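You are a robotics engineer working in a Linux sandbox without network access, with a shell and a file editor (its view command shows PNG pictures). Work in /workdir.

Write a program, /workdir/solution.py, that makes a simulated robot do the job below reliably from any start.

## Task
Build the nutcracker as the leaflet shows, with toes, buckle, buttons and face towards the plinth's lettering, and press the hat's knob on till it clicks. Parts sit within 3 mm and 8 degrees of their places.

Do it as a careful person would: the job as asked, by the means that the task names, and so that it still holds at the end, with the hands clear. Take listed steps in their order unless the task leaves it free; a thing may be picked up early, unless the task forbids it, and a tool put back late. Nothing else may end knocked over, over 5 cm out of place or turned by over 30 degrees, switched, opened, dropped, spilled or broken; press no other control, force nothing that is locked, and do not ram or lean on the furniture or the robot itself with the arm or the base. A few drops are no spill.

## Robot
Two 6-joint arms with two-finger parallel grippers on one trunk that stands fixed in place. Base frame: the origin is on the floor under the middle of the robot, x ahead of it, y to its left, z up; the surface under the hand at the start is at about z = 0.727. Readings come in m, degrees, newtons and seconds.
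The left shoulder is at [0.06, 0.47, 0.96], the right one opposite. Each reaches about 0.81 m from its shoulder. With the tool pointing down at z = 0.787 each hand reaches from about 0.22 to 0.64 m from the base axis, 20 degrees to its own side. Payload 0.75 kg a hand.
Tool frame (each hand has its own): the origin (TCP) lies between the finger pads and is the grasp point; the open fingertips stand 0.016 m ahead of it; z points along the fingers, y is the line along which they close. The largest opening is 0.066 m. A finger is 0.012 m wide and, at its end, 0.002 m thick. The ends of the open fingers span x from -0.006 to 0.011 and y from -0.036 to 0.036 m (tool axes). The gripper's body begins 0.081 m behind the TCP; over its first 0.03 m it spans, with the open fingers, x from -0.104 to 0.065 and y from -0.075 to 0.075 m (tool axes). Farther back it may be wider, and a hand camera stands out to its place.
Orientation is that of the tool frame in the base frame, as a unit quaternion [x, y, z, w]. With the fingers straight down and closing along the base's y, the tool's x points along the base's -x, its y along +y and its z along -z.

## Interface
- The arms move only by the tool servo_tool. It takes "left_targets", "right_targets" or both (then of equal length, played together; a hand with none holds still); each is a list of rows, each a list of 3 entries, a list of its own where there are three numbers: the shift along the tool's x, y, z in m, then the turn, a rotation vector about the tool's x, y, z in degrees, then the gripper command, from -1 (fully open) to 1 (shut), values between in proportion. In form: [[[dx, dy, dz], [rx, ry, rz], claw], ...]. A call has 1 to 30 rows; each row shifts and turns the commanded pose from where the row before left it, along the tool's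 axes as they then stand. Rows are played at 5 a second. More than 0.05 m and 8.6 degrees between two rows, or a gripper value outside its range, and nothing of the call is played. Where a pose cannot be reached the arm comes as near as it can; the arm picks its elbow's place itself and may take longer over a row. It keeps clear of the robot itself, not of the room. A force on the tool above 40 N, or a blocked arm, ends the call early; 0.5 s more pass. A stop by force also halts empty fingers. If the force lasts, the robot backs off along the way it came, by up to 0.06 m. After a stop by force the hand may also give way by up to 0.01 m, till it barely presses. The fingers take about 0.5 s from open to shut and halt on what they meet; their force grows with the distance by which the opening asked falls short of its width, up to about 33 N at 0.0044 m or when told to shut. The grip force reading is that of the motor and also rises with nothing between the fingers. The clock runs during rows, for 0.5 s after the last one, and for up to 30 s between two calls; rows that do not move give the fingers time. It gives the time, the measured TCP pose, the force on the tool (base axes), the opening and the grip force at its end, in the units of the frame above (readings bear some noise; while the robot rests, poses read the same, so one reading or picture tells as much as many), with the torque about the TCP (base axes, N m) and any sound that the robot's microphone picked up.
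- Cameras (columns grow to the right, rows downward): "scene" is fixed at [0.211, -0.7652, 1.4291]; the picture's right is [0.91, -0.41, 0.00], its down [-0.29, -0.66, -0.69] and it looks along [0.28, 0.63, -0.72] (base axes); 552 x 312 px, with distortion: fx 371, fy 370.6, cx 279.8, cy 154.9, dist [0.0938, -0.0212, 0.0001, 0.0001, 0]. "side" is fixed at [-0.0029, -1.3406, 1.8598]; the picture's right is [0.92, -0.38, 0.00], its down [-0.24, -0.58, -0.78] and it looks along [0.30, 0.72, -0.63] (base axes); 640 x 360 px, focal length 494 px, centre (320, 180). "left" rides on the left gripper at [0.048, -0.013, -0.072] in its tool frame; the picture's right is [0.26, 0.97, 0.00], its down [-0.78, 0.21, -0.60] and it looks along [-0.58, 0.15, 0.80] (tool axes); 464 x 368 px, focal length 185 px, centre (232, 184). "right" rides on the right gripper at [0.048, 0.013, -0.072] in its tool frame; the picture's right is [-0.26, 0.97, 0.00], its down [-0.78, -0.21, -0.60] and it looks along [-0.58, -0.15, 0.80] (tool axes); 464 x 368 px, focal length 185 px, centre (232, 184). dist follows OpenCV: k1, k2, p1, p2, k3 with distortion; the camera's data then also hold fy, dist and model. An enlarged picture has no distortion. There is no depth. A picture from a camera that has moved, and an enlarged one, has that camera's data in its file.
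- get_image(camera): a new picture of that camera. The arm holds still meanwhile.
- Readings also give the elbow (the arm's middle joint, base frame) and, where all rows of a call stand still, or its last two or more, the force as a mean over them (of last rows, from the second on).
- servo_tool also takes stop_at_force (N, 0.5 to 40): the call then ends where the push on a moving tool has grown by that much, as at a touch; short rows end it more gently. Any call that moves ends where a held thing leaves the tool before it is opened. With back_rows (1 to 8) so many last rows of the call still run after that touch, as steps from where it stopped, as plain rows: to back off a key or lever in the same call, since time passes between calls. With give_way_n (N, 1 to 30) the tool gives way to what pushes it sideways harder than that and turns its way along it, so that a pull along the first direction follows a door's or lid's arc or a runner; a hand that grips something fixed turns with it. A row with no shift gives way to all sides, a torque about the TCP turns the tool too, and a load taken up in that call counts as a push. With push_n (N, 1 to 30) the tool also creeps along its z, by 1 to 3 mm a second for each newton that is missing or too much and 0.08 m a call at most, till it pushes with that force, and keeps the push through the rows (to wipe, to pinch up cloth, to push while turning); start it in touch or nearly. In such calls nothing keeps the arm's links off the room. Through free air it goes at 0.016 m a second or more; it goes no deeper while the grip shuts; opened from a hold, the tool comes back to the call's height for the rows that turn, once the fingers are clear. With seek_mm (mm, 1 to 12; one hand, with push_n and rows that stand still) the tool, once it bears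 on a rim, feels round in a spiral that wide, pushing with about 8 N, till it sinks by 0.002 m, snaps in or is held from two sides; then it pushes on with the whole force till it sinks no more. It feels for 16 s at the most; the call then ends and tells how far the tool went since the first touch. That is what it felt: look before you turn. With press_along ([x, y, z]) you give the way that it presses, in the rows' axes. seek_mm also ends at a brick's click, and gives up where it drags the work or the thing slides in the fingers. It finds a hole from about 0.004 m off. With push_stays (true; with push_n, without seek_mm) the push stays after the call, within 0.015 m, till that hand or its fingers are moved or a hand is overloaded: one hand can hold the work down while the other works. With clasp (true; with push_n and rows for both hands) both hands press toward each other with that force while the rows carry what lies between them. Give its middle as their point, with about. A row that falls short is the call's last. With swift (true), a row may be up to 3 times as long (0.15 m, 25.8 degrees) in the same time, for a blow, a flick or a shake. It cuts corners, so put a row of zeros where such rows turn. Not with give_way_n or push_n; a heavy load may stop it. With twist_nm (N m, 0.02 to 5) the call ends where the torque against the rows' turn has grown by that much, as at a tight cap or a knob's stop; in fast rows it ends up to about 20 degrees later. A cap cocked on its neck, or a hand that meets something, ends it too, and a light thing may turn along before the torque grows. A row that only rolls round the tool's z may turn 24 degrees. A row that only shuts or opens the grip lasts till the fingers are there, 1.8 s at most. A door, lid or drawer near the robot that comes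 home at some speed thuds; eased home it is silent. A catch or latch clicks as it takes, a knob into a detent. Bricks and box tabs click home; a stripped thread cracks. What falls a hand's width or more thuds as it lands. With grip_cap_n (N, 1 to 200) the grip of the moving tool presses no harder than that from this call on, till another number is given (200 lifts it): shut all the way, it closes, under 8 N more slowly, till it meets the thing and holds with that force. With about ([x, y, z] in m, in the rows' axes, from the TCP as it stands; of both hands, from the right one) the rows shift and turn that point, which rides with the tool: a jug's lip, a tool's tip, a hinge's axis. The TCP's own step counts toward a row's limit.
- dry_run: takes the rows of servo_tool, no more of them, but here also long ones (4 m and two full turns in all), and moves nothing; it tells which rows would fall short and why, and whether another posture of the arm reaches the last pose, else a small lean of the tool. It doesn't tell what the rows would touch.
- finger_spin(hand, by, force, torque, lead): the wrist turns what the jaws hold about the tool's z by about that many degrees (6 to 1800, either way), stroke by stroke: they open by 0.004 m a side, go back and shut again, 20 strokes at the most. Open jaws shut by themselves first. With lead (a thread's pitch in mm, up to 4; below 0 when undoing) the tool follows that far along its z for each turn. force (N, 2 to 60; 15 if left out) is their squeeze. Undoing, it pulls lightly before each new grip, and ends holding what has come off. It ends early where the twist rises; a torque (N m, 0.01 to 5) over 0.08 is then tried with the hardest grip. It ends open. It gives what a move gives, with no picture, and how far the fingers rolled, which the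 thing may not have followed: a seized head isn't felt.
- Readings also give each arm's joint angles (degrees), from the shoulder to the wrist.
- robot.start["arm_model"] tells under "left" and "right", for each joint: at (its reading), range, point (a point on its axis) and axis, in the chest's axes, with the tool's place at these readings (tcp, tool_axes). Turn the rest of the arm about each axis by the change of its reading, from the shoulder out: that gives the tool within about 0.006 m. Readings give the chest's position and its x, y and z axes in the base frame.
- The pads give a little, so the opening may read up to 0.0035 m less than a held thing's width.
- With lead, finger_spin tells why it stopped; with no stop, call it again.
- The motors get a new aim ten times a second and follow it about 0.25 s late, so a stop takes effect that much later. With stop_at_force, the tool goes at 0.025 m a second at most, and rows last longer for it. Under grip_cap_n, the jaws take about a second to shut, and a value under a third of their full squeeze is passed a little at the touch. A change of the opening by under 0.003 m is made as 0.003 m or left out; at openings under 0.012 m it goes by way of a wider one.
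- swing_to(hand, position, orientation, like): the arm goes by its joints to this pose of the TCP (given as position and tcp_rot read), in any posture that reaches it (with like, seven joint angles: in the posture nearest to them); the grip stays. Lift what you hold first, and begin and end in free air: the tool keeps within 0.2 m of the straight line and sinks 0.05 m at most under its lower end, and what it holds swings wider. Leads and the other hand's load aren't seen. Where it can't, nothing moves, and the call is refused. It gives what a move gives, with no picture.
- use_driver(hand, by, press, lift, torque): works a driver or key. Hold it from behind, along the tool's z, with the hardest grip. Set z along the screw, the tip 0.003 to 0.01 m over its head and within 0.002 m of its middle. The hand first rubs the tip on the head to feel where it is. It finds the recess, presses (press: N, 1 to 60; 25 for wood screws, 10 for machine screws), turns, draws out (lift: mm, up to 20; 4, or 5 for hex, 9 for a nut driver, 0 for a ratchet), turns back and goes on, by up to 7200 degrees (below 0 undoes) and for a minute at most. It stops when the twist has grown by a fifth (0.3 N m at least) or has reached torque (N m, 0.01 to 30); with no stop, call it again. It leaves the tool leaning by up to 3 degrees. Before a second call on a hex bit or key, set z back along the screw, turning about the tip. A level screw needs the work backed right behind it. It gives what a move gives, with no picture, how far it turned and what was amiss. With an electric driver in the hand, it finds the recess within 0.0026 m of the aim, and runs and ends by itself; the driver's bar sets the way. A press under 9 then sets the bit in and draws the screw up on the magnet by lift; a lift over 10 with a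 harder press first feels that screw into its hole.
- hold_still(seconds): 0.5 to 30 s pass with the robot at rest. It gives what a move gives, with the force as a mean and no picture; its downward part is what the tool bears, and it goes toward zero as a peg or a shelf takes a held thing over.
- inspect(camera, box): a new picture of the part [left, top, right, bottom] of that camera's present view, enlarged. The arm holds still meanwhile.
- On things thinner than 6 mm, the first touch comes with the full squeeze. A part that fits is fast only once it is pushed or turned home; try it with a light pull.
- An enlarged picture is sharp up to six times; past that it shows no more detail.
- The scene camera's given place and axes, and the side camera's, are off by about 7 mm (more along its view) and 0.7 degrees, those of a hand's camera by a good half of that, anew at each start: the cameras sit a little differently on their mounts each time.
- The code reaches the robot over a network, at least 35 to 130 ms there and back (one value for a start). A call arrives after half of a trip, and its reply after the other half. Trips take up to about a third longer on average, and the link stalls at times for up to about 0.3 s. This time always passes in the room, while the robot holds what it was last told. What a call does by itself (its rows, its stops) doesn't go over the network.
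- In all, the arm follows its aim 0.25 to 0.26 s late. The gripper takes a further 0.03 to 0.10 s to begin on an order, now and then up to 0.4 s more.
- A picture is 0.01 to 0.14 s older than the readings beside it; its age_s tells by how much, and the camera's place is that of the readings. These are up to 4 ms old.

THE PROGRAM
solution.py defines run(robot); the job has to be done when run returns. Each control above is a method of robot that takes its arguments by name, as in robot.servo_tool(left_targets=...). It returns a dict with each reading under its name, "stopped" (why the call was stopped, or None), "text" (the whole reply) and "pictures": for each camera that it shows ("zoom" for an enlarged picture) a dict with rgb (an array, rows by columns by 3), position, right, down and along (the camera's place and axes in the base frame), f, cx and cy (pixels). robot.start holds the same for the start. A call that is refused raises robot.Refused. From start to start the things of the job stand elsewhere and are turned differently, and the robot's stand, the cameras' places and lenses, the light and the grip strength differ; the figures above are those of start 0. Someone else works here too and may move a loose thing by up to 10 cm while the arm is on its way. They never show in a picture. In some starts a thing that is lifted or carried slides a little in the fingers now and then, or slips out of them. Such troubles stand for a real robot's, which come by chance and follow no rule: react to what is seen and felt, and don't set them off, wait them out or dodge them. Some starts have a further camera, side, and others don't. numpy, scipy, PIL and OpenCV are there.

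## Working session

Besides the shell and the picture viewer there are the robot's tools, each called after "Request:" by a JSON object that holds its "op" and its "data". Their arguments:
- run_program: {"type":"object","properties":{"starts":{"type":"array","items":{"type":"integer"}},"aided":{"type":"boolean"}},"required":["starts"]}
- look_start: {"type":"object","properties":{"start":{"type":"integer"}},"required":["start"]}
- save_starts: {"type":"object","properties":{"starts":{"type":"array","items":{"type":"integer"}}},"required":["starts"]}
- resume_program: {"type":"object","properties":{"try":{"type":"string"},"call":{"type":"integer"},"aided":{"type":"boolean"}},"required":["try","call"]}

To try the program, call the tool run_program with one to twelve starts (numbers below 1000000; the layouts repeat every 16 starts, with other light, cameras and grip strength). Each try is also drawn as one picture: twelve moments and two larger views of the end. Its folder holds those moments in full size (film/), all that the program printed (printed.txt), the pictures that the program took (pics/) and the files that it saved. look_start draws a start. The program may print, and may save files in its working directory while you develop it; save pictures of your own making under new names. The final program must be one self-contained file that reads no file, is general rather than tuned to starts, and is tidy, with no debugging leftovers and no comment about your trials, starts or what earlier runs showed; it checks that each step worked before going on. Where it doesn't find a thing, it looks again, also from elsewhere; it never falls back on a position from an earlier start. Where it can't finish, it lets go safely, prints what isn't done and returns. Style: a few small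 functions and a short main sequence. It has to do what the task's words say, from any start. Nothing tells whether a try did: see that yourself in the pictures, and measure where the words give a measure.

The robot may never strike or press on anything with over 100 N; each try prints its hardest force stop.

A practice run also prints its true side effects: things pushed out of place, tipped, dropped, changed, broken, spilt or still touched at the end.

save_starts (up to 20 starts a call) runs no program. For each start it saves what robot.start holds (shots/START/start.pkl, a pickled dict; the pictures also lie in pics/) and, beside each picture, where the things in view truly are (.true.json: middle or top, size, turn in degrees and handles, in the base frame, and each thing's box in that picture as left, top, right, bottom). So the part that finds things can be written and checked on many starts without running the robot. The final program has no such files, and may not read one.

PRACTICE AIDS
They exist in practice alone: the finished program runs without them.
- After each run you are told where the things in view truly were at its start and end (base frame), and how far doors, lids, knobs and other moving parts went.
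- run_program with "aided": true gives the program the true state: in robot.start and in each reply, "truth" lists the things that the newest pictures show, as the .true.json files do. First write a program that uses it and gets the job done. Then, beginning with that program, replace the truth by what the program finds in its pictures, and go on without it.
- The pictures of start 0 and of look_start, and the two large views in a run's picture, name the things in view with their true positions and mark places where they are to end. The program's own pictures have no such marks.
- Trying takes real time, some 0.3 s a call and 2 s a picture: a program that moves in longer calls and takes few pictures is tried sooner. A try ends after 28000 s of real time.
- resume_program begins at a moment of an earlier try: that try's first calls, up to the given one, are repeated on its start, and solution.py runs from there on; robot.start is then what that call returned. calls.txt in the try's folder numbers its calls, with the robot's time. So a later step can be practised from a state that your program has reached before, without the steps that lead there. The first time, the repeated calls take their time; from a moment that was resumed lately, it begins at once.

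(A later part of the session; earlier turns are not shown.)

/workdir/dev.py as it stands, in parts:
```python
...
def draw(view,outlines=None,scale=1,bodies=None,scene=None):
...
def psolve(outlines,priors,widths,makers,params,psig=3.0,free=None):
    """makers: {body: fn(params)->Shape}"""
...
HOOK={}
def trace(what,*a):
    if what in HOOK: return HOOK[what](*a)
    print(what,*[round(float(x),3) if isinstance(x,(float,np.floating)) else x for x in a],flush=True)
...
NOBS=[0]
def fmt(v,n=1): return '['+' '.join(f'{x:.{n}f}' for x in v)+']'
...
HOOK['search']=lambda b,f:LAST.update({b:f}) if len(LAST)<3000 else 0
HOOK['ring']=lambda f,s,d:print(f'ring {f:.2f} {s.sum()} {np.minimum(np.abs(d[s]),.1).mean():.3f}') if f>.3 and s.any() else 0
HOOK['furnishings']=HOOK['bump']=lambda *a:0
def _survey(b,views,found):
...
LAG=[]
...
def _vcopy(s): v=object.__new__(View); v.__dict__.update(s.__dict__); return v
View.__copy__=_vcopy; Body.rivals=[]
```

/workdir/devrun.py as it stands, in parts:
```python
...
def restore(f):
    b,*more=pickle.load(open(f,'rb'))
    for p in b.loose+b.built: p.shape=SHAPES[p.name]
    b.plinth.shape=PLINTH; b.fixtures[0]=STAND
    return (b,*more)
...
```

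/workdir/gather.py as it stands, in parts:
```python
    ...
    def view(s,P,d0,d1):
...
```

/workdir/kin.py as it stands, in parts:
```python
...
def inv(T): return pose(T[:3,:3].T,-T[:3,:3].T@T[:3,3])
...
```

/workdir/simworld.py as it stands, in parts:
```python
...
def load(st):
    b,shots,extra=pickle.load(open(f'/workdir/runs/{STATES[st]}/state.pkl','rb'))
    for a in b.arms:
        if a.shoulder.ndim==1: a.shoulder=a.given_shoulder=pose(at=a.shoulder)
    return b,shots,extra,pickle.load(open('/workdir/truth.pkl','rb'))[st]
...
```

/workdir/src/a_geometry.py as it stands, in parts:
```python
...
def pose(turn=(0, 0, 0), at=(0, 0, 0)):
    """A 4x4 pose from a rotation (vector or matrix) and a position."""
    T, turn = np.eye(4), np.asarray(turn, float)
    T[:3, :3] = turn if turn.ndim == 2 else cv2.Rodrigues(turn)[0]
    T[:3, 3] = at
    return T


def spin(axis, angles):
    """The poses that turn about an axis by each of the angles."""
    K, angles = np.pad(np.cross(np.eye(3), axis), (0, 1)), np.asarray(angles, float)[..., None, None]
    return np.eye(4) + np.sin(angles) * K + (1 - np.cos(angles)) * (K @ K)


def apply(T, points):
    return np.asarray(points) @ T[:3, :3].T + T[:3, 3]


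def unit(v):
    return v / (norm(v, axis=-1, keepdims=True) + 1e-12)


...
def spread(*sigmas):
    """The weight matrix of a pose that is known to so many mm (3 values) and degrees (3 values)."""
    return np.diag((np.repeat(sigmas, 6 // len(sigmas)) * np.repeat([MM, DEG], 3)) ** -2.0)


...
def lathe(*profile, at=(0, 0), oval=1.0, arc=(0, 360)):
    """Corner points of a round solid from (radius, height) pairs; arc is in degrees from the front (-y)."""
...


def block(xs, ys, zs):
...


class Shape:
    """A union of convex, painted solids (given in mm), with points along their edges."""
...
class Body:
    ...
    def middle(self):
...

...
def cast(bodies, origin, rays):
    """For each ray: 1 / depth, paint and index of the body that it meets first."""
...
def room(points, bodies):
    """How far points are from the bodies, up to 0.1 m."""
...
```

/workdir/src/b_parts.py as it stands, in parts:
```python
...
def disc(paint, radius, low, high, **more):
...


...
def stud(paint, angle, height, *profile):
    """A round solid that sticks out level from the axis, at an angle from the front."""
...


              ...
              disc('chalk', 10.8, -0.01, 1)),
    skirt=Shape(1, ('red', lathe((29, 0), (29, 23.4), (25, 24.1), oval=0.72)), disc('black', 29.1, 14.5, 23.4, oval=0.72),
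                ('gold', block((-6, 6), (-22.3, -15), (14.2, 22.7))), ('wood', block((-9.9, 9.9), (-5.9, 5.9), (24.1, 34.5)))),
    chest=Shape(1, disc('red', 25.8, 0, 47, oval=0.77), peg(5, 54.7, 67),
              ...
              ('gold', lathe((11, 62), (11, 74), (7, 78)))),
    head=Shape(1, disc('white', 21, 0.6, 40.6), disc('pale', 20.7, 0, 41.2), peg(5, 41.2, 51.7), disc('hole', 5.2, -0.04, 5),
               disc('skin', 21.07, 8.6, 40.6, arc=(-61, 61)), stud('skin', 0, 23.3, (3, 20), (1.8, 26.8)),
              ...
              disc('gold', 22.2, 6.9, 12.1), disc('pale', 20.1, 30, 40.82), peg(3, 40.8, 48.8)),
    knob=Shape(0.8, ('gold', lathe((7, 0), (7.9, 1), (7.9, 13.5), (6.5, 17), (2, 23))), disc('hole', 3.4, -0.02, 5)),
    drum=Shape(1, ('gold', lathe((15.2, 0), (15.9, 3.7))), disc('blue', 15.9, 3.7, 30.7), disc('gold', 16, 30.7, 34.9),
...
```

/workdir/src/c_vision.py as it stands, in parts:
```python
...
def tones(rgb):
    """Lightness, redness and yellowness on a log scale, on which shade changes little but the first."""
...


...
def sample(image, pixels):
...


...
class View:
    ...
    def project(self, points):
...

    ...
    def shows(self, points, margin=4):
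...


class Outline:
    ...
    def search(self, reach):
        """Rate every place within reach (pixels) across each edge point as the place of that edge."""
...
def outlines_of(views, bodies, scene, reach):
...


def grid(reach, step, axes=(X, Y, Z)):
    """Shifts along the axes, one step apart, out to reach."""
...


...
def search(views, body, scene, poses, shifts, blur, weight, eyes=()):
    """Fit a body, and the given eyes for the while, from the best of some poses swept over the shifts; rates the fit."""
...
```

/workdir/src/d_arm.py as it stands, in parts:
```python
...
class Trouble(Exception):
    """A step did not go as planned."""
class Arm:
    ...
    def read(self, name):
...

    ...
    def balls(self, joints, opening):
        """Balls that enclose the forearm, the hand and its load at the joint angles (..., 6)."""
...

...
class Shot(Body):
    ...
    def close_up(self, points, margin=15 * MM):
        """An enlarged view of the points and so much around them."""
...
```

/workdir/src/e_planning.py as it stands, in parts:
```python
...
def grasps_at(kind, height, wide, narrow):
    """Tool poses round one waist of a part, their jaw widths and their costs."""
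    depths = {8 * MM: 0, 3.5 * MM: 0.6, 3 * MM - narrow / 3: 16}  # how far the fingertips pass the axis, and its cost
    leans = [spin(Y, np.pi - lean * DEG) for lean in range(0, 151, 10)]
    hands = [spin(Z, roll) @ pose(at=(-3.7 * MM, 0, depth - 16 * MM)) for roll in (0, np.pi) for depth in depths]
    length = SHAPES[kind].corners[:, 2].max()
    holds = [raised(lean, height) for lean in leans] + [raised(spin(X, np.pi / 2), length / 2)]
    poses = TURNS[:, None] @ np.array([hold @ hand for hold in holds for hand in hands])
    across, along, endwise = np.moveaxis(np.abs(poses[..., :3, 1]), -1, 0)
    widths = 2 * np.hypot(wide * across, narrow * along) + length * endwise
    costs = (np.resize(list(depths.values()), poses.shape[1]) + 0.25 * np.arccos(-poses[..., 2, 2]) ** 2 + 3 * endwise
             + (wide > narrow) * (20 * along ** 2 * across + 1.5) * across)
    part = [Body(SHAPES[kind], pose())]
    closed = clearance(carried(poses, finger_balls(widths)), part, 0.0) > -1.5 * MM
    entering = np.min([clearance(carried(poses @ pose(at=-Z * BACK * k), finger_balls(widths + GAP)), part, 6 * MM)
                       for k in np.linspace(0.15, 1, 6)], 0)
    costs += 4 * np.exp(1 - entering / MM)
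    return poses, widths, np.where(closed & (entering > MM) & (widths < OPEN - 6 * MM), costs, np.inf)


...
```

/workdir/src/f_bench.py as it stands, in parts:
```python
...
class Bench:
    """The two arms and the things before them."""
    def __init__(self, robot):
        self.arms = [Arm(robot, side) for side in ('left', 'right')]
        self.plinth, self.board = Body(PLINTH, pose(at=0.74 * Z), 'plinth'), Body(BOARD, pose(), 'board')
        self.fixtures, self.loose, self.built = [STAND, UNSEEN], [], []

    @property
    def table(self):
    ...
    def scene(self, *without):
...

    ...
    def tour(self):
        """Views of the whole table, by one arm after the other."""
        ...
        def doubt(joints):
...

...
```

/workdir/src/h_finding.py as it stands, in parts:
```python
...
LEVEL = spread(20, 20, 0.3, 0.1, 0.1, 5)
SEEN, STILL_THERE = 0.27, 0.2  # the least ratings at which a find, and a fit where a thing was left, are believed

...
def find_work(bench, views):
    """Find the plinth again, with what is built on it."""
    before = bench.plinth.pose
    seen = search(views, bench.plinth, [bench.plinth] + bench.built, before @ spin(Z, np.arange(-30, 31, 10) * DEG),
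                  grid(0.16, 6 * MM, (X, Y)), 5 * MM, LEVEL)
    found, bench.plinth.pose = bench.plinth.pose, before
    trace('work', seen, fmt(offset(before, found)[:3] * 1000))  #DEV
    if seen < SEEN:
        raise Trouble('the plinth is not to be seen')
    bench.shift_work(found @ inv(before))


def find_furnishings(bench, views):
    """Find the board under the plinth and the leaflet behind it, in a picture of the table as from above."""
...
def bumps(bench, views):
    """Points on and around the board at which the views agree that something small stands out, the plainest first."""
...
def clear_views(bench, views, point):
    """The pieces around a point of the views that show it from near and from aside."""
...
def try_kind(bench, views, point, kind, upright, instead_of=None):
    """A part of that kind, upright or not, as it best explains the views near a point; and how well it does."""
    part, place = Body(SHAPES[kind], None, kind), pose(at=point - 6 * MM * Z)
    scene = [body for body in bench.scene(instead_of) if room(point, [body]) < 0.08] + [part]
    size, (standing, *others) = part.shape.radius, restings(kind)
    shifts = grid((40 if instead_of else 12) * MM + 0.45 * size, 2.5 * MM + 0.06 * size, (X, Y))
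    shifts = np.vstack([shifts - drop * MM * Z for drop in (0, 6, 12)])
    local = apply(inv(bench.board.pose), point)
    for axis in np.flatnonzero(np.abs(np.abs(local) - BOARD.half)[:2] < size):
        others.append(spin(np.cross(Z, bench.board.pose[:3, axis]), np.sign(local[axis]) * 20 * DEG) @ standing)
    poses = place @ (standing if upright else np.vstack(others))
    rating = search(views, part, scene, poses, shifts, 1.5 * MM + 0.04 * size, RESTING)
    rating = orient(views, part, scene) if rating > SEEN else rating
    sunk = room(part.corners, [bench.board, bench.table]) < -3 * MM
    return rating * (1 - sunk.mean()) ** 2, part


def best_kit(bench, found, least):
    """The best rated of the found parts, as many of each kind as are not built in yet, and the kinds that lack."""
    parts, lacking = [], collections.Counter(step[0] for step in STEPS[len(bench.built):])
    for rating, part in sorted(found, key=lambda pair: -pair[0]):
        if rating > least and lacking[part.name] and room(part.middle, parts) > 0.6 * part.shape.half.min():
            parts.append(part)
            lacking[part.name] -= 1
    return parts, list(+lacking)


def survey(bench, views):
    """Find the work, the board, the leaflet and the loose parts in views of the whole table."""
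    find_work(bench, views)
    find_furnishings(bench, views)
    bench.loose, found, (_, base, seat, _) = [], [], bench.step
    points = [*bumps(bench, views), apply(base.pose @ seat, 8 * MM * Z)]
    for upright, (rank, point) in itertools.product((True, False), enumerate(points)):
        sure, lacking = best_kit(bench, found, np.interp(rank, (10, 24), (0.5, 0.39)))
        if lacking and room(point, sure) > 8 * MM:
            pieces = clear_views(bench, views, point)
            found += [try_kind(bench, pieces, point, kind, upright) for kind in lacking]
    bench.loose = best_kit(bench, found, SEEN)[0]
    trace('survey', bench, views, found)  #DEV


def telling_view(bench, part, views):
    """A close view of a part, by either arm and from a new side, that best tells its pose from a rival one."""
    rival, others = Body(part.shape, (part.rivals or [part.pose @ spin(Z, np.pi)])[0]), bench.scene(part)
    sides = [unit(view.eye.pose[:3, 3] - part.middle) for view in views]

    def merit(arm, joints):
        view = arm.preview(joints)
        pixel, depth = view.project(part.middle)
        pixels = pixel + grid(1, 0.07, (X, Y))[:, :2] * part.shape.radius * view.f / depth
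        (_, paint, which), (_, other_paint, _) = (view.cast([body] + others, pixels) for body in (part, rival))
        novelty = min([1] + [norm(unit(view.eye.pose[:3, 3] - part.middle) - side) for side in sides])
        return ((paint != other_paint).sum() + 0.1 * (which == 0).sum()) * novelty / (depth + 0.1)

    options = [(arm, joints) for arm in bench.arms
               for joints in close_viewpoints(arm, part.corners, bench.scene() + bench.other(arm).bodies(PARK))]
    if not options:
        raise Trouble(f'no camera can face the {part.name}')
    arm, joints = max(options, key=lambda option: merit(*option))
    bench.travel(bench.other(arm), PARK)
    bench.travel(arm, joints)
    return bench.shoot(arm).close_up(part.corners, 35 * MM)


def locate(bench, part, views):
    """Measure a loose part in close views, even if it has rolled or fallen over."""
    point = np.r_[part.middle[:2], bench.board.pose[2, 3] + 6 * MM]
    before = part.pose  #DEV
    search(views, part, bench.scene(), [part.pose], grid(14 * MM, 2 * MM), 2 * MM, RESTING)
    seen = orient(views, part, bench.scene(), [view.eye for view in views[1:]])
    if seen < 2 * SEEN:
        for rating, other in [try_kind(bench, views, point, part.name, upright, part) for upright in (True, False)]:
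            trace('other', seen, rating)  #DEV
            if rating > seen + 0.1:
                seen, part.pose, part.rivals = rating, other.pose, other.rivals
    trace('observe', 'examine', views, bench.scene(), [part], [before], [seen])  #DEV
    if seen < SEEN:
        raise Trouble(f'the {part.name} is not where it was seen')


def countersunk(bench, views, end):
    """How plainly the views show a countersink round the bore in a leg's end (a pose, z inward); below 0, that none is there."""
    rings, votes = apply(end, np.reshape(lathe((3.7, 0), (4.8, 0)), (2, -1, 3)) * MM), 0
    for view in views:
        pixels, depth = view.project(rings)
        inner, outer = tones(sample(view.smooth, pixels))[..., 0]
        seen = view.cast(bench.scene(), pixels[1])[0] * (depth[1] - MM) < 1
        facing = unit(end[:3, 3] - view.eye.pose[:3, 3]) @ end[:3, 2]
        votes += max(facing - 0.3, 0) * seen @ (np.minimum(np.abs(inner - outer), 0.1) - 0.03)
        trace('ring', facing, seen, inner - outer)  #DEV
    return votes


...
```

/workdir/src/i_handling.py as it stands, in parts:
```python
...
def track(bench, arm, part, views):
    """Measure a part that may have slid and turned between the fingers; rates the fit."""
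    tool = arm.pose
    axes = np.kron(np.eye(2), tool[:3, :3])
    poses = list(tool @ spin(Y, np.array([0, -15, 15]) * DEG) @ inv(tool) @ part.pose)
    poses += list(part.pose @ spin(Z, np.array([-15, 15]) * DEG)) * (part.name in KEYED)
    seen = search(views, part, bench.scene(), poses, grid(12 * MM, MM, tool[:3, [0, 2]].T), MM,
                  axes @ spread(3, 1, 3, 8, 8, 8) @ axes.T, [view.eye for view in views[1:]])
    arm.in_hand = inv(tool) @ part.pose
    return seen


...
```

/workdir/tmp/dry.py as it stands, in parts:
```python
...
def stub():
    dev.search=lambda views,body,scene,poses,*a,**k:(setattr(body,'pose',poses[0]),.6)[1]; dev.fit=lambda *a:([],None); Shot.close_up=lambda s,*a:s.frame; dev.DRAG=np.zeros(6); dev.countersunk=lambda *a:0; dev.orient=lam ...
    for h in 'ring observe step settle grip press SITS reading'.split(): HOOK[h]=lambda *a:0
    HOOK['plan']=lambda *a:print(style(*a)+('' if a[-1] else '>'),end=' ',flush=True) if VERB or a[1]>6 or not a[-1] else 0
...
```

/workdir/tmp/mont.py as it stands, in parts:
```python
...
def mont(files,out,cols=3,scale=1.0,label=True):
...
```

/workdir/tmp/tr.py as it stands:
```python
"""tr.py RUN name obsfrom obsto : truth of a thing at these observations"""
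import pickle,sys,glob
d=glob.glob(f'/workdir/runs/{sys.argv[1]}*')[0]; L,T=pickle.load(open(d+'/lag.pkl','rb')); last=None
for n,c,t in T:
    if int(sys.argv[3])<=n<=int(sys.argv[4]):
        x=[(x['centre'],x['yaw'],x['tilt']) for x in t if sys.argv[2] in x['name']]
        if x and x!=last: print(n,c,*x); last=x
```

```bash
cd /workdir && ./py - <<'E'
from tmp.ed import ed
ed('h',"def telling_view(bench, part, views):","def telling_view(bench, part, views, margin=35 * MM):","close_up(part.corners, 35 * MM)","close_up(part.corners, margin)",
("def countersunk(",None),'''def countersink(bench, view, leg):
    """How plainly a view shows the countersink round the bore in a leg's foot; below 0 where it shows a bare bore."""
    fit([view], [leg], bench.scene(), {leg: (leg.pose, spread(1, 1))}, 1.5 * MM)
    pixels, depth = view.project(apply(leg.pose, np.multiply.outer((3.9 * MM, 4.5 * MM), TURNS[:, :3, 0])))
    colours = sample(view.smooth, pixels)
    telling = (view.cast(bench.scene(), pixels[1])[0] * (depth[1] - MM) < 1) & (colours.min((0, 2)) < 245)
    step = ndimage.uniform_filter1d(np.subtract(*tones(colours)[..., 0]) * telling, 5, mode='wrap')
    facing = unit(leg.pose[:3, 3] - view.eye.pose[:3, 3]) @ leg.pose[:3, 2]
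    trace('ring', facing, telling, step, view, pixels)  #DEV
    return max(facing - 0.3, 0) * telling @ (np.minimum(np.abs(step), 0.06) - 0.018)


def find_foot(bench, leg):
    """Settle which end of a lying leg is its foot."""
    views, ends, votes = [], (leg.pose, leg.pose @ leg.shape.end_for_end), np.zeros(2)
    while len(views) < 4 and np.ptp(votes) < 0.25:
        views.append(telling_view(bench, leg, views, 0))
        for end, leg.pose in enumerate(ends):
            votes[end] += countersink(bench, views[-1], leg)
        leg.pose, leg.rivals = ends[votes.argmax()], [ends[1 - votes.argmax()]]
    trace('votes', fmt(votes, 2))  #DEV


def examine(bench, part):
    """Look closely at a loose part from new sides till its pose is beyond doubt."""
    for arm in bench.arms:
        arm.opening = OPEN
    views = [telling_view(bench, part, [])]
    while len(views) < (4 if part.rivals and part.name != 'leg' else 2):
        views.append(telling_view(bench, part, views))
        locate(bench, part, views)
    if part.name == 'leg' and abs(part.pose[2, 2]) < 0.7:
        find_foot(bench, part)
    return views[-1].eye.arm
'''.replace('beyond doubt."""','beyond doubt; gives the arm that faces it."""'))
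ed('dev.py',("HOOK['ring']=","HOOK['furnishings']"),'''def _ring(f,s,d,v,px):
    if f>.3 and s.any():
        print(f'ring {f:.2f} {s.sum()} {np.minimum(np.abs(d[s]),.06).mean():.3f}'); q=px.mean((0,1)); k=90/np.ptp(px,axis=(0,1)).max()
        t=cv2.warpAffine(np.uint8(v.rgb),np.array([[k,0,70-k*q[0]],[0,k,70-k*q[1]]]),(140,140),flags=cv2.INTER_CUBIC)[...,::-1].copy(); cv2.putText(t,f'{f:.1f} {s.sum()} {np.minimum(np.abs(d[s]),.06).mean():.3f}',(2,12),0,.45,(0,0,255)); cv2.imwrite(f'ring{NOBS[0]:03d}_{len(LAG)}.png',t)
HOOK['ring']=_ring
''')
ed('tmp/dry.py',"dev.countersunk=lambda *a:0","dev.countersink=lambda b,v,l:hash(l.pose[:3,2].round(1).tobytes())%7","'ring observe","'votes ring observe")
E
./py tmp/short.py 031 | grep "####\|Trouble\|calibrated" | cut -c1-480; ./py tmp/tr.py 031_start131 leg 1 30 | head -5; ./py tmp/tr.py 031_start133 head 1 99 | head -8;  ./py tmp/tr.py 031_start136 "red arm" 1 50 | head -5;
```

```text
##### 031_start131
calibrated 0.0 18 of 18 work0.612 survey leg73 skirt71 boot65 hat61 chest61 leg60 boot60(t91) arm58 knob52(t89) arm49 drum45 head35 cpu 96
3 leg w905: o01 o13 E25=13/100(d19)(r179) Trouble: the leg is not where it was seen. work0.64 survey leg71 chest68 skirt67 hat62 arm59 knob54 arm50 drum41 head37 cpu 188
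##### 031_start133
calibrated 0.0 18 of 18 work0.675 survey boot68 leg67(t90) arm63 boot63 chest60 arm56 leg53 drum51(t90) head51(t24) hat49 knob47(t90) skirt47 cpu 52
8 head w1625: o05 o05 E67=04/75(d15)(r109) Trouble: the head is not where it was seen. work0.719 survey head65(t88) hat53 drum50(t90) knob48(t90) cpu 153
##### 031_start134
calibrated 0.0 18 of 18 work0.604 survey boot74 chest68 arm67 leg66 arm64 knob59(t84) leg57 hat55 head54 skirt52 drum49 boot44(t89) cpu 46
##### 031_start136
calibrated 0.0 18 of 19 work0.548 survey leg78 arm75 leg72(t88) boot65 hat59 chest55 skirt51 drum48 knob44(t90) boot43 head41 cpu 78
7 arm w1247: Trouble: no arm is to be seen. work0.637 survey arm68 hat57 knob52(t91) drum47 head44 cpu 156
##### 031_start137
calibrated 0.0 9 of 18calibrated 0.0 18 of 36 work0.587 survey leg66 chest66 boot64 leg59 arm58 skirt56 hat55 boot53 arm50 drum44 knob39(t95) head31 cpu 92
##### 031_start141
calibrated 0.0 18 of 20 work0.611 survey leg73 arm68 chest66 hat65 boot63 skirt60 leg59(t89) knob58(t85) head57 arm57 boot56 drum48 cpu 33
4 skirt w1015: E41=59/83 RP50s(10.2)>rest r40 r36...... grip0.023/0.0109 h35(d8)(r30) SOUND 'thud' Trouble: the skirt is not in the fingers. work0.622 survey arm69 chest66 arm64 hat64 knob54(t94) skirt53 head52 drum47 cpu 96
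##### 031_start142
calibrated 0.0 18 of 18 work0.617 survey chest76 boot74 leg65 leg63(t89) hat61 arm59 boot58 skirt54 arm53 drum49(t90) head49(t89) knob46(t90) cpu 58
8 head w1483: o10 o44 E61=50/57 L110X(23.8)>rest r41 r39 grip0.042/0.0389 h41(r15) E65=63/71(r13) R70fs(3.1) r46 r39(r5)........ grip0.042/0.038 S68=08(d8)(r12),41 Trouble: the head or the chest is not where it should be. h09(d13)(r5) work0.558 survey hat60 head54(t92) drum49(t90) knob47(t85) cpu 174
##### 031_start143
calibrated 0.0 18 of 18 work0.586 survey knob71(t89) skirt68(t31) boot67 leg61 arm61 arm53 chest50 hat49 leg49(t92) drum48 head46 boot45(t86) cpu 63
1 6 ([0.338, 0.19, 0.762], -145.0, 0) ([0.502, 0.361, 0.762], 86.0, 0)
22 362 ([0.39, 0.063, 0.907], 2.0, 1) ([0.502, 0.361, 0.762], 86.0, 0)
23 368 ([0.388, 0.064, 0.895], 2.0, 0) ([0.502, 0.361, 0.762], 86.0, 0)
24 399 ([0.389, 0.063, 0.834], -2.0, 0) ([0.502, 0.361, 0.762], 86.0, 0)
25 410 ([0.389, 0.063, 0.834], -2.0, 0) ([0.425, 0.347, 0.762], 87.0, 0)
1 6 ([0.573, -0.252, 0.746], 62.0, 90)
71 1007 ([0.571, -0.252, 0.774], 62.0, 90)
72 1025 ([0.369, -0.164, 0.758], 23.0, 90)
76 1057 ([0.371, -0.164, 0.787], 22.0, 90)
77 1075 ([0.337, -0.198, 0.765], 142.0, 0)
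80 1102 ([0.479, -0.034, 0.982], -122.0, 0)
81 1108 ([0.479, -0.036, 0.976], -122.0, 0)
82 1129 ([0.479, -0.034, 0.956], -122.0, 0)
1 6 ([0.604, -0.128, 0.775], -21.0, 0) ([0.524, -0.138, 0.775], -33.0, 0)
46 643 ([0.604, -0.128, 0.775], -21.0, 0) ([0.298, 0.178, 1.001], 25.0, 1)
47 650 ([0.604, -0.128, 0.775], -21.0, 0) ([0.297, 0.179, 0.987], 25.0, 0)
48 678 ([0.604, -0.128, 0.775], -21.0, 0) ([0.296, 0.179, 0.916], 25.0, 0)
```

```bash
cd /workdir && ./py tmp/short.py 031 | grep "####\|P[0-9]\|grip" | cut -c1-300; ./py tmp/tr.py 031_start141 skirt 40 47 | head -5; ./py tmp/tr.py 031_start142 head 60 71; G=0.8 O=1 ./py tmp/raw.py 4 320 50 031_start141:43 031_start141:44 031_start142:63 031_start142:64 031_start142:66 031_start142:67 031_start142:68:01 031_start133:67
```

```text
##### 031_start131
##### 031_start133
4 skirt w1003: E37=62/82 LP60(9.2)>rest r28 r26. grip0.023/0.0112 h26(r18) o48 o25 E41=50/84(r13) R30(0.9) r39 r34 S44=45,61 S45=45,60 n2.1 n0.5v o00 o0 E46=49/80 S47=50,70 SITS1.0/0.5
##### 031_start134
##### 031_start136
##### 031_start137
##### 031_start141
4 skirt w1015: E41=59/83 RP50s(10.2)>rest r40 r36...... grip0.023/0.0109 h35(d8)(r30) SOUND 'thud' Trouble: the skirt is not in the fingers. work0.622 survey arm69 chest66 arm64 hat64 knob54(t94) skirt53 head52 drum47 cpu 96
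##### 031_start142
8 head w1483: o10 o44 E61=50/57 L110X(23.8)>rest r41 r39 grip0.042/0.0389 h41(r15) E65=63/71(r13) R70fs(3.1) r46 r39(r5)........ grip0.042/0.038 S68=08(d8)(r12),41 Trouble: the head or the chest is not where it should be. h09(d13)(r5) work0.558 survey hat60 head54(t92) drum49(t90) knob47(t85) cpu 17
##### 031_start143
4 skirt w994: E39=70/84 LP60(8.5)>rest r59 r40 h46 E43=56/83 L0f(0.7) r41 r46 S46=55,55 S47=56,55 n1.1 n0.8v o05 o08 E48=44/82 S49=54,63 SITS0.9/0.3
40 600 ([0.642, -0.004, 0.752], 5.0, 0)
44 638 ([0.647, -0.001, 0.783], 36.0, 2)
45 651 ([0.417, -0.105, 0.752], -9.0, 0)
60 794 ([0.63, 0.069, 0.75], 104.0, 90)
64 829 ([0.631, 0.067, 0.779], 103.0, 89)
65 852 ([0.298, 0.092, 0.762], 65.0, 90)
67 874 ([0.298, 0.093, 0.762], 65.0, 90)
68 896 ([0.444, 0.12, 0.97], 94.0, 13)
69 907 ([0.436, 0.129, 0.991], 98.0, 17)
70 931 ([0.272, 0.08, 0.762], 62.0, 90)
```

View /workdir/tmp/o.jpg

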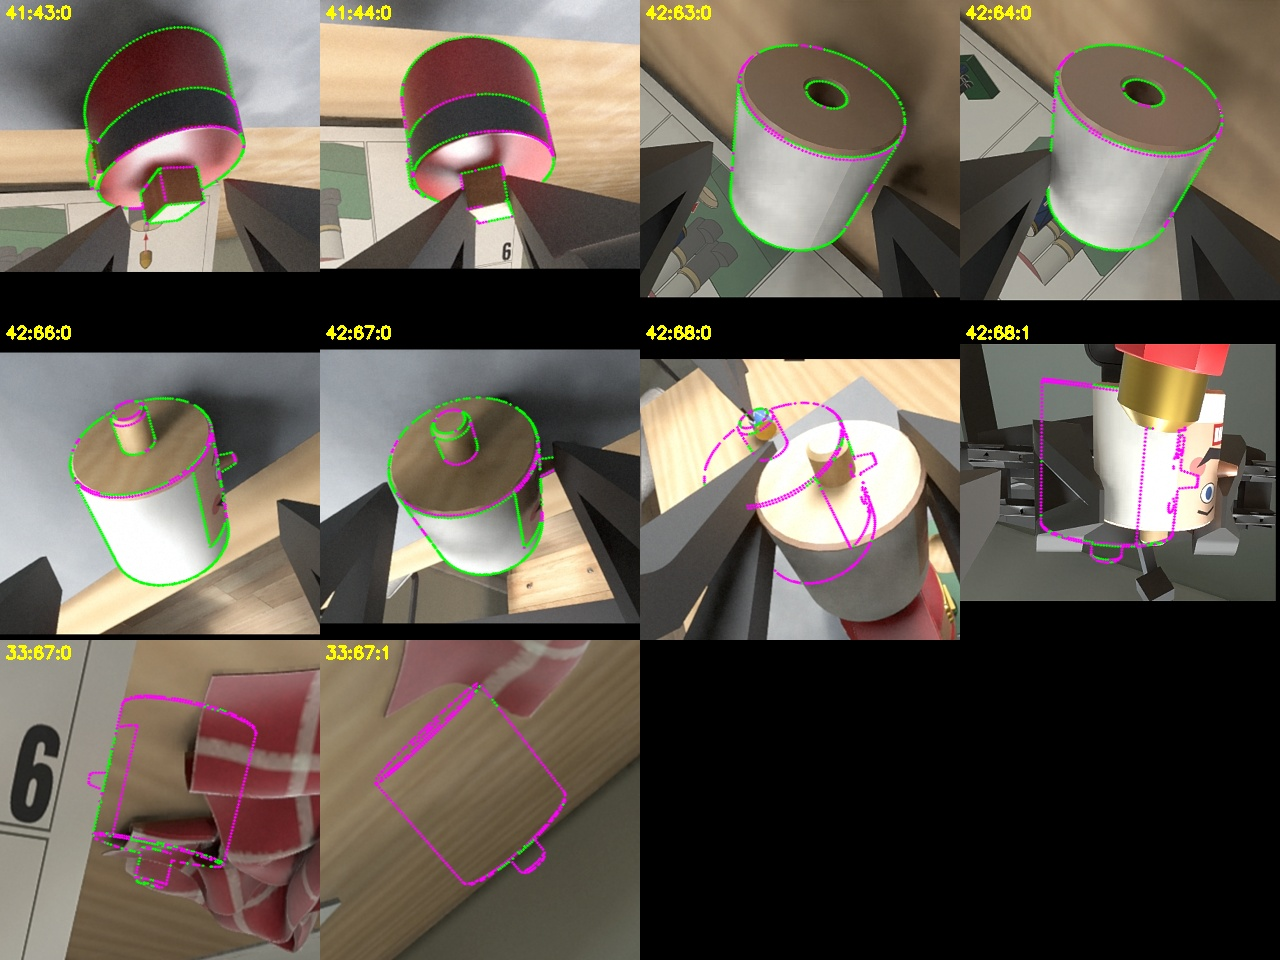

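```bash
cd /workdir && cat > tmp/s2.py <<'E'
"""s2.py [-p kind] RUN.. : replay saved surveys against the truth"""
from devrun import *
A=sys.argv[1:]; show=A[1].split(',') if A[0]=='-p' else []; A=A[2:] if show else A; pics=[]
for d in sorted(sum((glob.glob(f'runs/{a}*') for a in A),[])):
    _,TR=pickle.load(open(d+'/lag.pkl','rb'))
    for f in sorted(glob.glob(d+'/survey*.pkl'),key=lambda f:int(f.split('survey')[1][:-4]))[:int(os.environ.get('N',1))]:
        call=int(f.split('survey')[1][:-4]); b,V=restore(f); F=[]; HOOK['survey']=lambda b,v,found:F.extend(found); HOOK['work']=lambda *a:0; t0=time.process_time(); survey(b,V); R={p:r for r,p in F}
        tr={}
        for _,c,T in TR:
            if call-130<c<=call:
                for k in SHAPES:
                    x=[t for t in T if t['name'].endswith(k)]
                    if len(x)>=len(tr.get(k,[])): tr[k]=x
        tr=[(k,t) for k in tr for t in tr[k] if min([norm(t['centre']-q.middle) for q in b.built if q.name==k]+[1])>.015]; out=[]
        for k,t in tr:
            m=[p for p in b.loose if p.name==k and norm(p.middle-t['centre'])<.018]
            if not m: out.append(f"MISS:{k}{fmt(t['centre'][:2],2)}best{max([r for r,p in F if p.name==k and norm(p.middle-t['centre'])<.018]+[0]):.2f}")
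            elif abs(np.degrees(np.arccos(m[0].pose[2,2]))-t['tilt'])>20: out.append(f'TILT:{k}{R[m[0]]*100:.0f}')
            elif R[m[0]]<.45 or k=='head': out.append(f'{k}{R[m[0]]*100:.0f}')
        false=sorted([(r,p) for r,p in F if all(norm(p.middle-t['centre'])>.035 for k,t in tr)],key=lambda x:-x[0])
        print(d[5:],call,*out,'| false',*[f'{p.name}{r*100:.0f}'+'!'*(p in b.loose) for r,p in false[:3]],f'cpu{time.process_time()-t0:.0f}',flush=True)
        for k in show:
            for x in [p.middle for p in b.loose if p.name==k and R[p]<.55]+[np.array(t['centre']) for kk,t in tr if kk==k and not any(p.name==k and norm(p.middle-t['centre'])<.018 for p in b.loose)]:
                pics+=[cv2.resize(draw(v,scale=2,bodies=b.loose,scene=b.scene()),(300,300)) for v in clear_views(b,V,np.r_[x[:2],b.board.pose[2,3]+.006])]
if pics: mont(pics[:18],'/workdir/tmp/o.jpg',3 if len(pics)<10 else 6,1 if len(pics)<10 else .75)
E
./py tmp/s2.py -p head,arm 031_start133 031_start136 031_start137
```

```text
031_start133 117 MISS:head[0.57 -0.25]best0.19 | false head51! knob31 knob28 cpu38
031_start136 138 boot43 MISS:arm[0.60 -0.13]best0.00 head41 knob44 | false leg21 knob21 head20 cpu61
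031_start137 223 head31 knob39 drum44 | false knob38 knob37 knob35 cpu71
```

View /workdir/tmp/o.jpg

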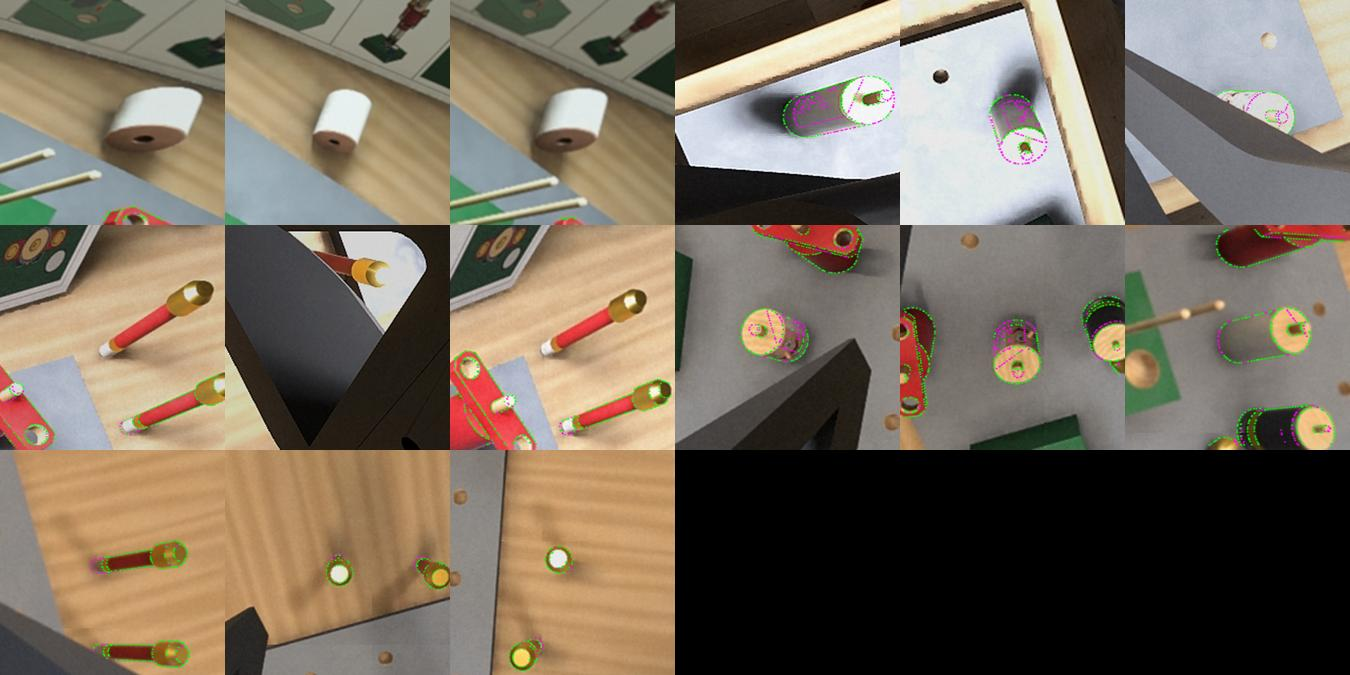

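```bash
cd /workdir && cat > tmp/m5.py <<'E'
from devrun import *
def head(p): return Shape(1, disc('white',p['r'],p['z1'],p['z2']), ('pale',lathe((p['r0'],0),(p['r']-.05,p['z1']),(p['r']-.05,p['z2']),(p['r3'],p['z3']))), ('wood',lathe((p['rp'],p['z3']),(p['rp'],p['z4']),(p['r5'],p['z5']))), disc('hole',p['rh'],-.04,5))
def hat(p): return Shape(1, ('black',lathe((p['r'],1),(p['r'],p['z2']),(p['r3'],p['z3']))), disc('black',p['rb'],0,p['zb']), disc('gold',p['rg'],p['g0'],p['g1']), disc('pale',p['r3'],30,p['z3']+.02), ('wood',lathe((p['rp'],p['z3']),(p['rp'],p['z4']),(p['r5'],p['z5']))))
def skirt(p): return Shape(1, ('red',lathe((p['r'],0),(p['r'],p['z2']),(p['r3'],p['z3']),oval=.72)), disc('black',p['rb'],p['b0'],p['z2'],oval=.72), ('gold',block((-p['w'],p['w']),(-p['f'],-15),(p['g0'],p['g1']))), ('wood',block((-p['tx'],p['tx']),(-p['ty'],p['ty']),(p['t0'],p['t1']))))
def drum(p): return Shape(1, ('gold',lathe((p['r0'],0),(p['r'],p['z0']),(p['r'],p['z1']))), disc('blue',p['rb'],p['z1'],p['z2']), ('gold',lathe((p['r'],p['z2']),(p['r'],p['z3']),(p['r4'],p['z4']))), disc('white',p['r4'],30,p['z4']+.02))
PS=dict(head=dict(r=21,z1=1,z2=40.6,r0=20.1,r3=20.1,z3=41.5,rp=5,z4=50.7,r5=4,z5=51.7,rh=5.4),hat=dict(r=22,z2=38.7,r3=20.1,z3=40.8,rb=23.9,zb=3.4,rg=22.2,g0=6.9,g1=12.1,rp=3,z4=47.6,r5=2,z5=48.8),
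 skirt=dict(r=29,z2=23.4,r3=25,z3=24.1,rb=29.1,b0=14.5,w=6,f=22.3,g0=14.2,g1=22.7,tx=9.9,ty=5.9,t0=24.1,t1=34.5),drum=dict(r0=15.1,r=16,z0=.9,z1=3.9,rb=15.9,z2=31,z3=34.7,r4=15.2,z4=35.5))
for kind in sys.argv[1:]:
    fn=globals()[kind]; P=PS[kind]; S=fn(P); O=[]
    for d in sorted(glob.glob('runs/031*')):
        for l in open(d+'/log.txt'):
            if l.startswith('obs') and l.split()[1] in ('sight','examine') and l.split()[2].startswith(kind) and float(l.split()[2].split(':')[1])>.42:
                b,_,V,(p,*_),_=restore(f'{d}/obs{int(l.split()[0][3:]):03d}.pkl'); p.shape=S; O.append((b,V[:2],p))
    O=O[:36]
    for reach in (.8,.5,.4,.3):
        OL=[o for b,V,p in O for o in outlines_of(V,[p],b.scene(),reach*MM)]
        pri={**{p:(p.pose,spread(2,2)) for b,V,p in O},**{V[1].eye:(V[1].eye.pose,spread(.3,.06)) for b,V,p in O}}
        psolve(OL,pri,reach*MM*np.geomspace(1,.3,3),{p:fn for b,V,p in O},P,.5)
    print(kind,{k:round(float(v),2) for k,v in P.items()})
    for S in (fn(P),SHAPES[kind]):
        R=[]
        for b,V,p in O: p.shape=S; R.append(search(V,p,b.scene(),[p.pose],grid(MM,MM),MM,spread(3,8),[V[1].eye]))
        print(np.mean(R).round(3),end=' ')
    print()
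E
(./py tmp/m5.py head hat > tmp/d1.txt 2>&1 &); ./py tmp/m5.py skirt drum; sleep 8; cat tmp/d1.txt
```

```text
skirt {'r': 28.91, 'z2': 23.51, 'r3': 25.95, 'z3': 23.99, 'rb': 29.27, 'b0': 14.67, 'w': 6.03, 'f': 22.44, 'g0': 14.3, 'g1': 23.16, 'tx': 9.93, 'ty': 5.91, 't0': 24.23, 't1': 34.53}
0.577 0.564 
drum {'r0': 15.9, 'r': 16.05, 'z0': -0.03, 'z1': 3.03, 'rb': 16.03, 'z2': 30.06, 'z3': 34.13, 'r4': 16.0, 'z4': 34.2}
0.586 0.586 
head {'r': 21.22, 'z1': 1.05, 'z2': 40.99, 'r0': 19.87, 'r3': 20.15, 'z3': 42.02, 'rp': 5.03, 'z4': 50.67, 'r5': 3.95, 'z5': 51.98, 'rh': 5.97}
0.544 0.542 
hat {'r': 21.97, 'z2': 38.0, 'r3': 20.11, 'z3': 40.07, 'rb': 23.98, 'zb': 2.94, 'rg': 22.03, 'g0': 5.92, 'g1': 11.1, 'rp': 2.94, 'z4': 46.79, 'r5': 1.86, 'z5': 48.08}
0.647 0.577 
```

```bash
cd /workdir && ./py - <<'E'
from tmp.ed import ed
ed('b',("    head=Shape(1,","    knob=Shape"),'''    head=Shape(1, disc('white', 21.15, 1, 41), ('pale', lathe((20, 0), (21.1, 1), (21.1, 41), (20.1, 42))), peg(5, 42, 52),
               disc('hole', 6, -0.04, 5), disc('skin', 21.22, 8.9, 40.8, arc=(-61, 61)), disc('red', 21.29, 8.9, 15.6, arc=(-25, 25)),
               stud('skin', 0, 23.6, (3, 20), (1.8, 26.8)), *[stud('blue', 23.4 * s, 30.4, (2.15, 20), (2.15, 21.3)) for s in SIDES],
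               *[('black', [point for a in range(0, 29, 7)
                            for point in lathe((21.3, 17.3 - a / 24), (21.3, 20.6 - a / 22), arc=(a * s, a * s))]) for s in SIDES]),
    hat=Shape(1, ('black', lathe((21, 0), (22, 1), (22, 38.9), (20.1, 41))), disc('black', 24, 0.9, 3.85),
              disc('gold', 22.05, 6.8, 12), disc('pale', 20.1, 30, 41.02), peg(3, 41, 49)),
''',"(29, 23.4), (25, 24.1), oval=0.72)), disc('black', 29.1, 14.5, 23.4,","(29, 23.5), (26, 24), oval=0.72)), disc('black', 29.25, 14.7, 23.5,","(-22.3, -15), (14.2, 22.7)","(-22.4, -15), (14.3, 23.2)")
ed('e',"    costs += 4 * np.exp(1 - entering / MM)\n","    costs += 4 * np.exp(1 - entering / MM) + 3 * ~(np.roll(closed, 1, 0) & np.roll(closed, -1, 0))\n")
ed('f',"        self.fixtures, self.loose, self.built = [STAND, UNSEEN], [], []\n","        self.fixtures, self.loose, self.built = [STAND, UNSEEN], [], []\n        self.refuted = []  # the kinds and places of finds that a close look did not bear out\n")
ed('h',("    return rating * (1 - sunk.mean()) ** 2, part","\n\ndef best_kit"),'''    core = apply(part.pose, part.shape.balls[:, :3]) * 0.7 + part.middle * 0.3
    shown = sum(np.mean(view.shows(core) & (view.cast(scene, view.project(core)[0])[2] == len(scene) - 1)) for view in views)
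    doubts = sum(name == kind and norm(place - part.middle) < 20 * MM for name, place in bench.refuted)
    return rating * (1 - sunk.mean()) ** 2 * min(shown / 1.2, 1) * 0.8 ** doubts, part
''',
("def survey(","\n\ndef telling_view"),'''def find_parts(bench, views, found):
    """Add what the views show of the parts that still lack, with ratings, to those found."""
    bench.loose, (_, base, seat, _) = [], bench.step
    points = [*bumps(bench, views), apply(base.pose @ seat, 8 * MM * Z)]
    for upright, (rank, point) in itertools.product((True, False), enumerate(points)):
        sure, lacking = best_kit(bench, found, np.interp(rank, (10, 24), (0.5, SURE)))
        if lacking and room(point, sure) > 8 * MM:
            pieces = clear_views(bench, views, point)
            found += [try_kind(bench, pieces, point, kind, upright) for kind in lacking]
    bench.loose = best_kit(bench, found, SEEN)[0]
    trace('survey', bench, views, found)  #DEV


def survey(bench, views):
    """Find the work, the board, the leaflet and the loose parts in views of the whole table; in doubt, in more views."""
    found = []
    for again in (False, True):
        views = bench.tour() if again else views
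        find_work(bench, views)
        find_furnishings(bench, views)
        find_parts(bench, views, found)
        if not best_kit(bench, found, SURE)[1]:
            break
''',
"SEEN, STILL_THERE = 0.27, 0.2  # the least ratings at which a find, and a fit where a thing was left, are believed","SURE, SEEN, STILL_THERE = 0.39, 0.27, 0.2  # the least ratings of a sure find, of any find, and of a thing where it was left",
"    if seen < SEEN:\n        raise Trouble(f'the {part.name} is not where","    if seen < SEEN:\n        bench.refuted.append((part.name, middle))\n        raise Trouble(f'the {part.name} is not where",
"    point = np.r_[part.middle[:2], bench.board.pose[2, 3] + 6 * MM]\n","    middle, point = part.middle, np.r_[part.middle[:2], bench.board.pose[2, 3] + 6 * MM]\n")
ed('i',("    seen = search(views, part, bench.scene(), poses, grid(12","    arm.in_hand = inv(tool)"),'''    for step in (MM, 2.5 * MM):
        seen = search(views, part, bench.scene(), poses, grid(12 * step, step, tool[:3, [0, 2]].T), step,
                      axes @ spread(3, 1, 3, 8, 8, 8) @ axes.T, [view.eye for view in views[1:]])
        if seen > SEEN:
            break
''',"spin(Z, np.array([-15, 15]) * DEG)","spin(Z, np.array([-35, -15, 15, 35]) * DEG)")
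ed('tmp/s2.py',"t0=time.process_time(); survey(b,V);","t0=time.process_time(); b.refuted=[]; find_work(b,V); find_furnishings(b,V); find_parts(b,V,[]);")
ed('dev.py',"Body.rivals=[]","Body.rivals=[]; Bench.refuted=[]")
E
./py redo.py 031_start142:68,69 031_start141:44 031_start133:38,39,40; (./py tmp/s2.py 031_start13 > tmp/d1.txt 2>&1 &); ./py tmp/s2.py 031_start14 030_start3; sleep 45; cat tmp/d1.txt
```

```text
031_start142/obs068 sight head:0.07[5.7 25.3 -21.4 5.0 0.6 -27.1] chest:0.41[0.1 0.3 0.1 0.6 -0.0 -0.5]  rel[42.0 11.9 51.5 5.7 -6.5 -22.5]
031_start142/obs069 held head:0.10[-1.1 22.6 -28.8 -5.2 -5.3 -11.5]  
031_start141/obs044 held skirt:0.36[6.2 4.6 1.0 0.7 -3.5 33.3]  
031_start133/obs038 resting skirt:0.28[-0.4 0.7 -0.0 -0.3 -0.3 -0.8]  
031_start133/obs039 resting skirt:0.26[1.1 -0.3 -0.2 0.2 0.0 0.1]  
031_start133/obs040 held skirt:0.32[0.6 -1.0 0.5 0.2 -1.4 -35.9]  
030_start34 113 head62 | false knob33 knob24 knob20 cpu29
030_start37 110 head52 | false knob36 leg35 leg22 cpu36
031_start141 122 head58 | false knob37 knob35 knob32 cpu20
031_start142 116 head47 | false knob33 knob32 knob22 cpu45
031_start143 114 boot45 head48 | false leg34 knob26 knob25 cpu46
031_start131 118 head36 drum45 | false knob40 knob36 knob25 cpu72
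031_start133 117 head53 | false knob31 knob28 head23 cpu47
031_start134 124 boot44 head54 | false knob33 knob14 leg13 cpu33
031_start136 138 boot43 MISS:arm[0.60 -0.13]best0.00 head43 knob44 | false leg21 knob21 knob18 cpu58
```

```bash
cd /workdir && ./py - <<'E'
from devrun import *
b,w,V,B,bf=restore('runs/031_start142/obs068.pkl'); a=V[0].eye.arm
print(fmt((np.array([.444,.12,.97])-apply(bf[0],SHAPES['head'].middle))@a.pose[:3,:3]*1000), a.read('grip_width'), fmt((np.array([.436,.11,.911])-B[1].middle)*1000))
E
./py tmp/s2.py -p head 031_start131 && cp tmp/o.jpg tmp/o1.jpg;  G=0.8 O=1 ./py tmp/raw.py 3 300 45 031_start133:38 031_start133:39 031_start133:43; ./py - <<'E'
import cv2,numpy as np
cv2.imwrite('tmp/o.jpg',np.vstack([cv2.imread('tmp/o1.jpg'),cv2.imread('tmp/o.jpg')]))
E
```

```text
[-5.8 12.9 0.9] 0.0377 [-3.6 2.4 -0.8]
031_start131 118 head36 drum45 | false knob40 knob36 knob25 cpu77
```

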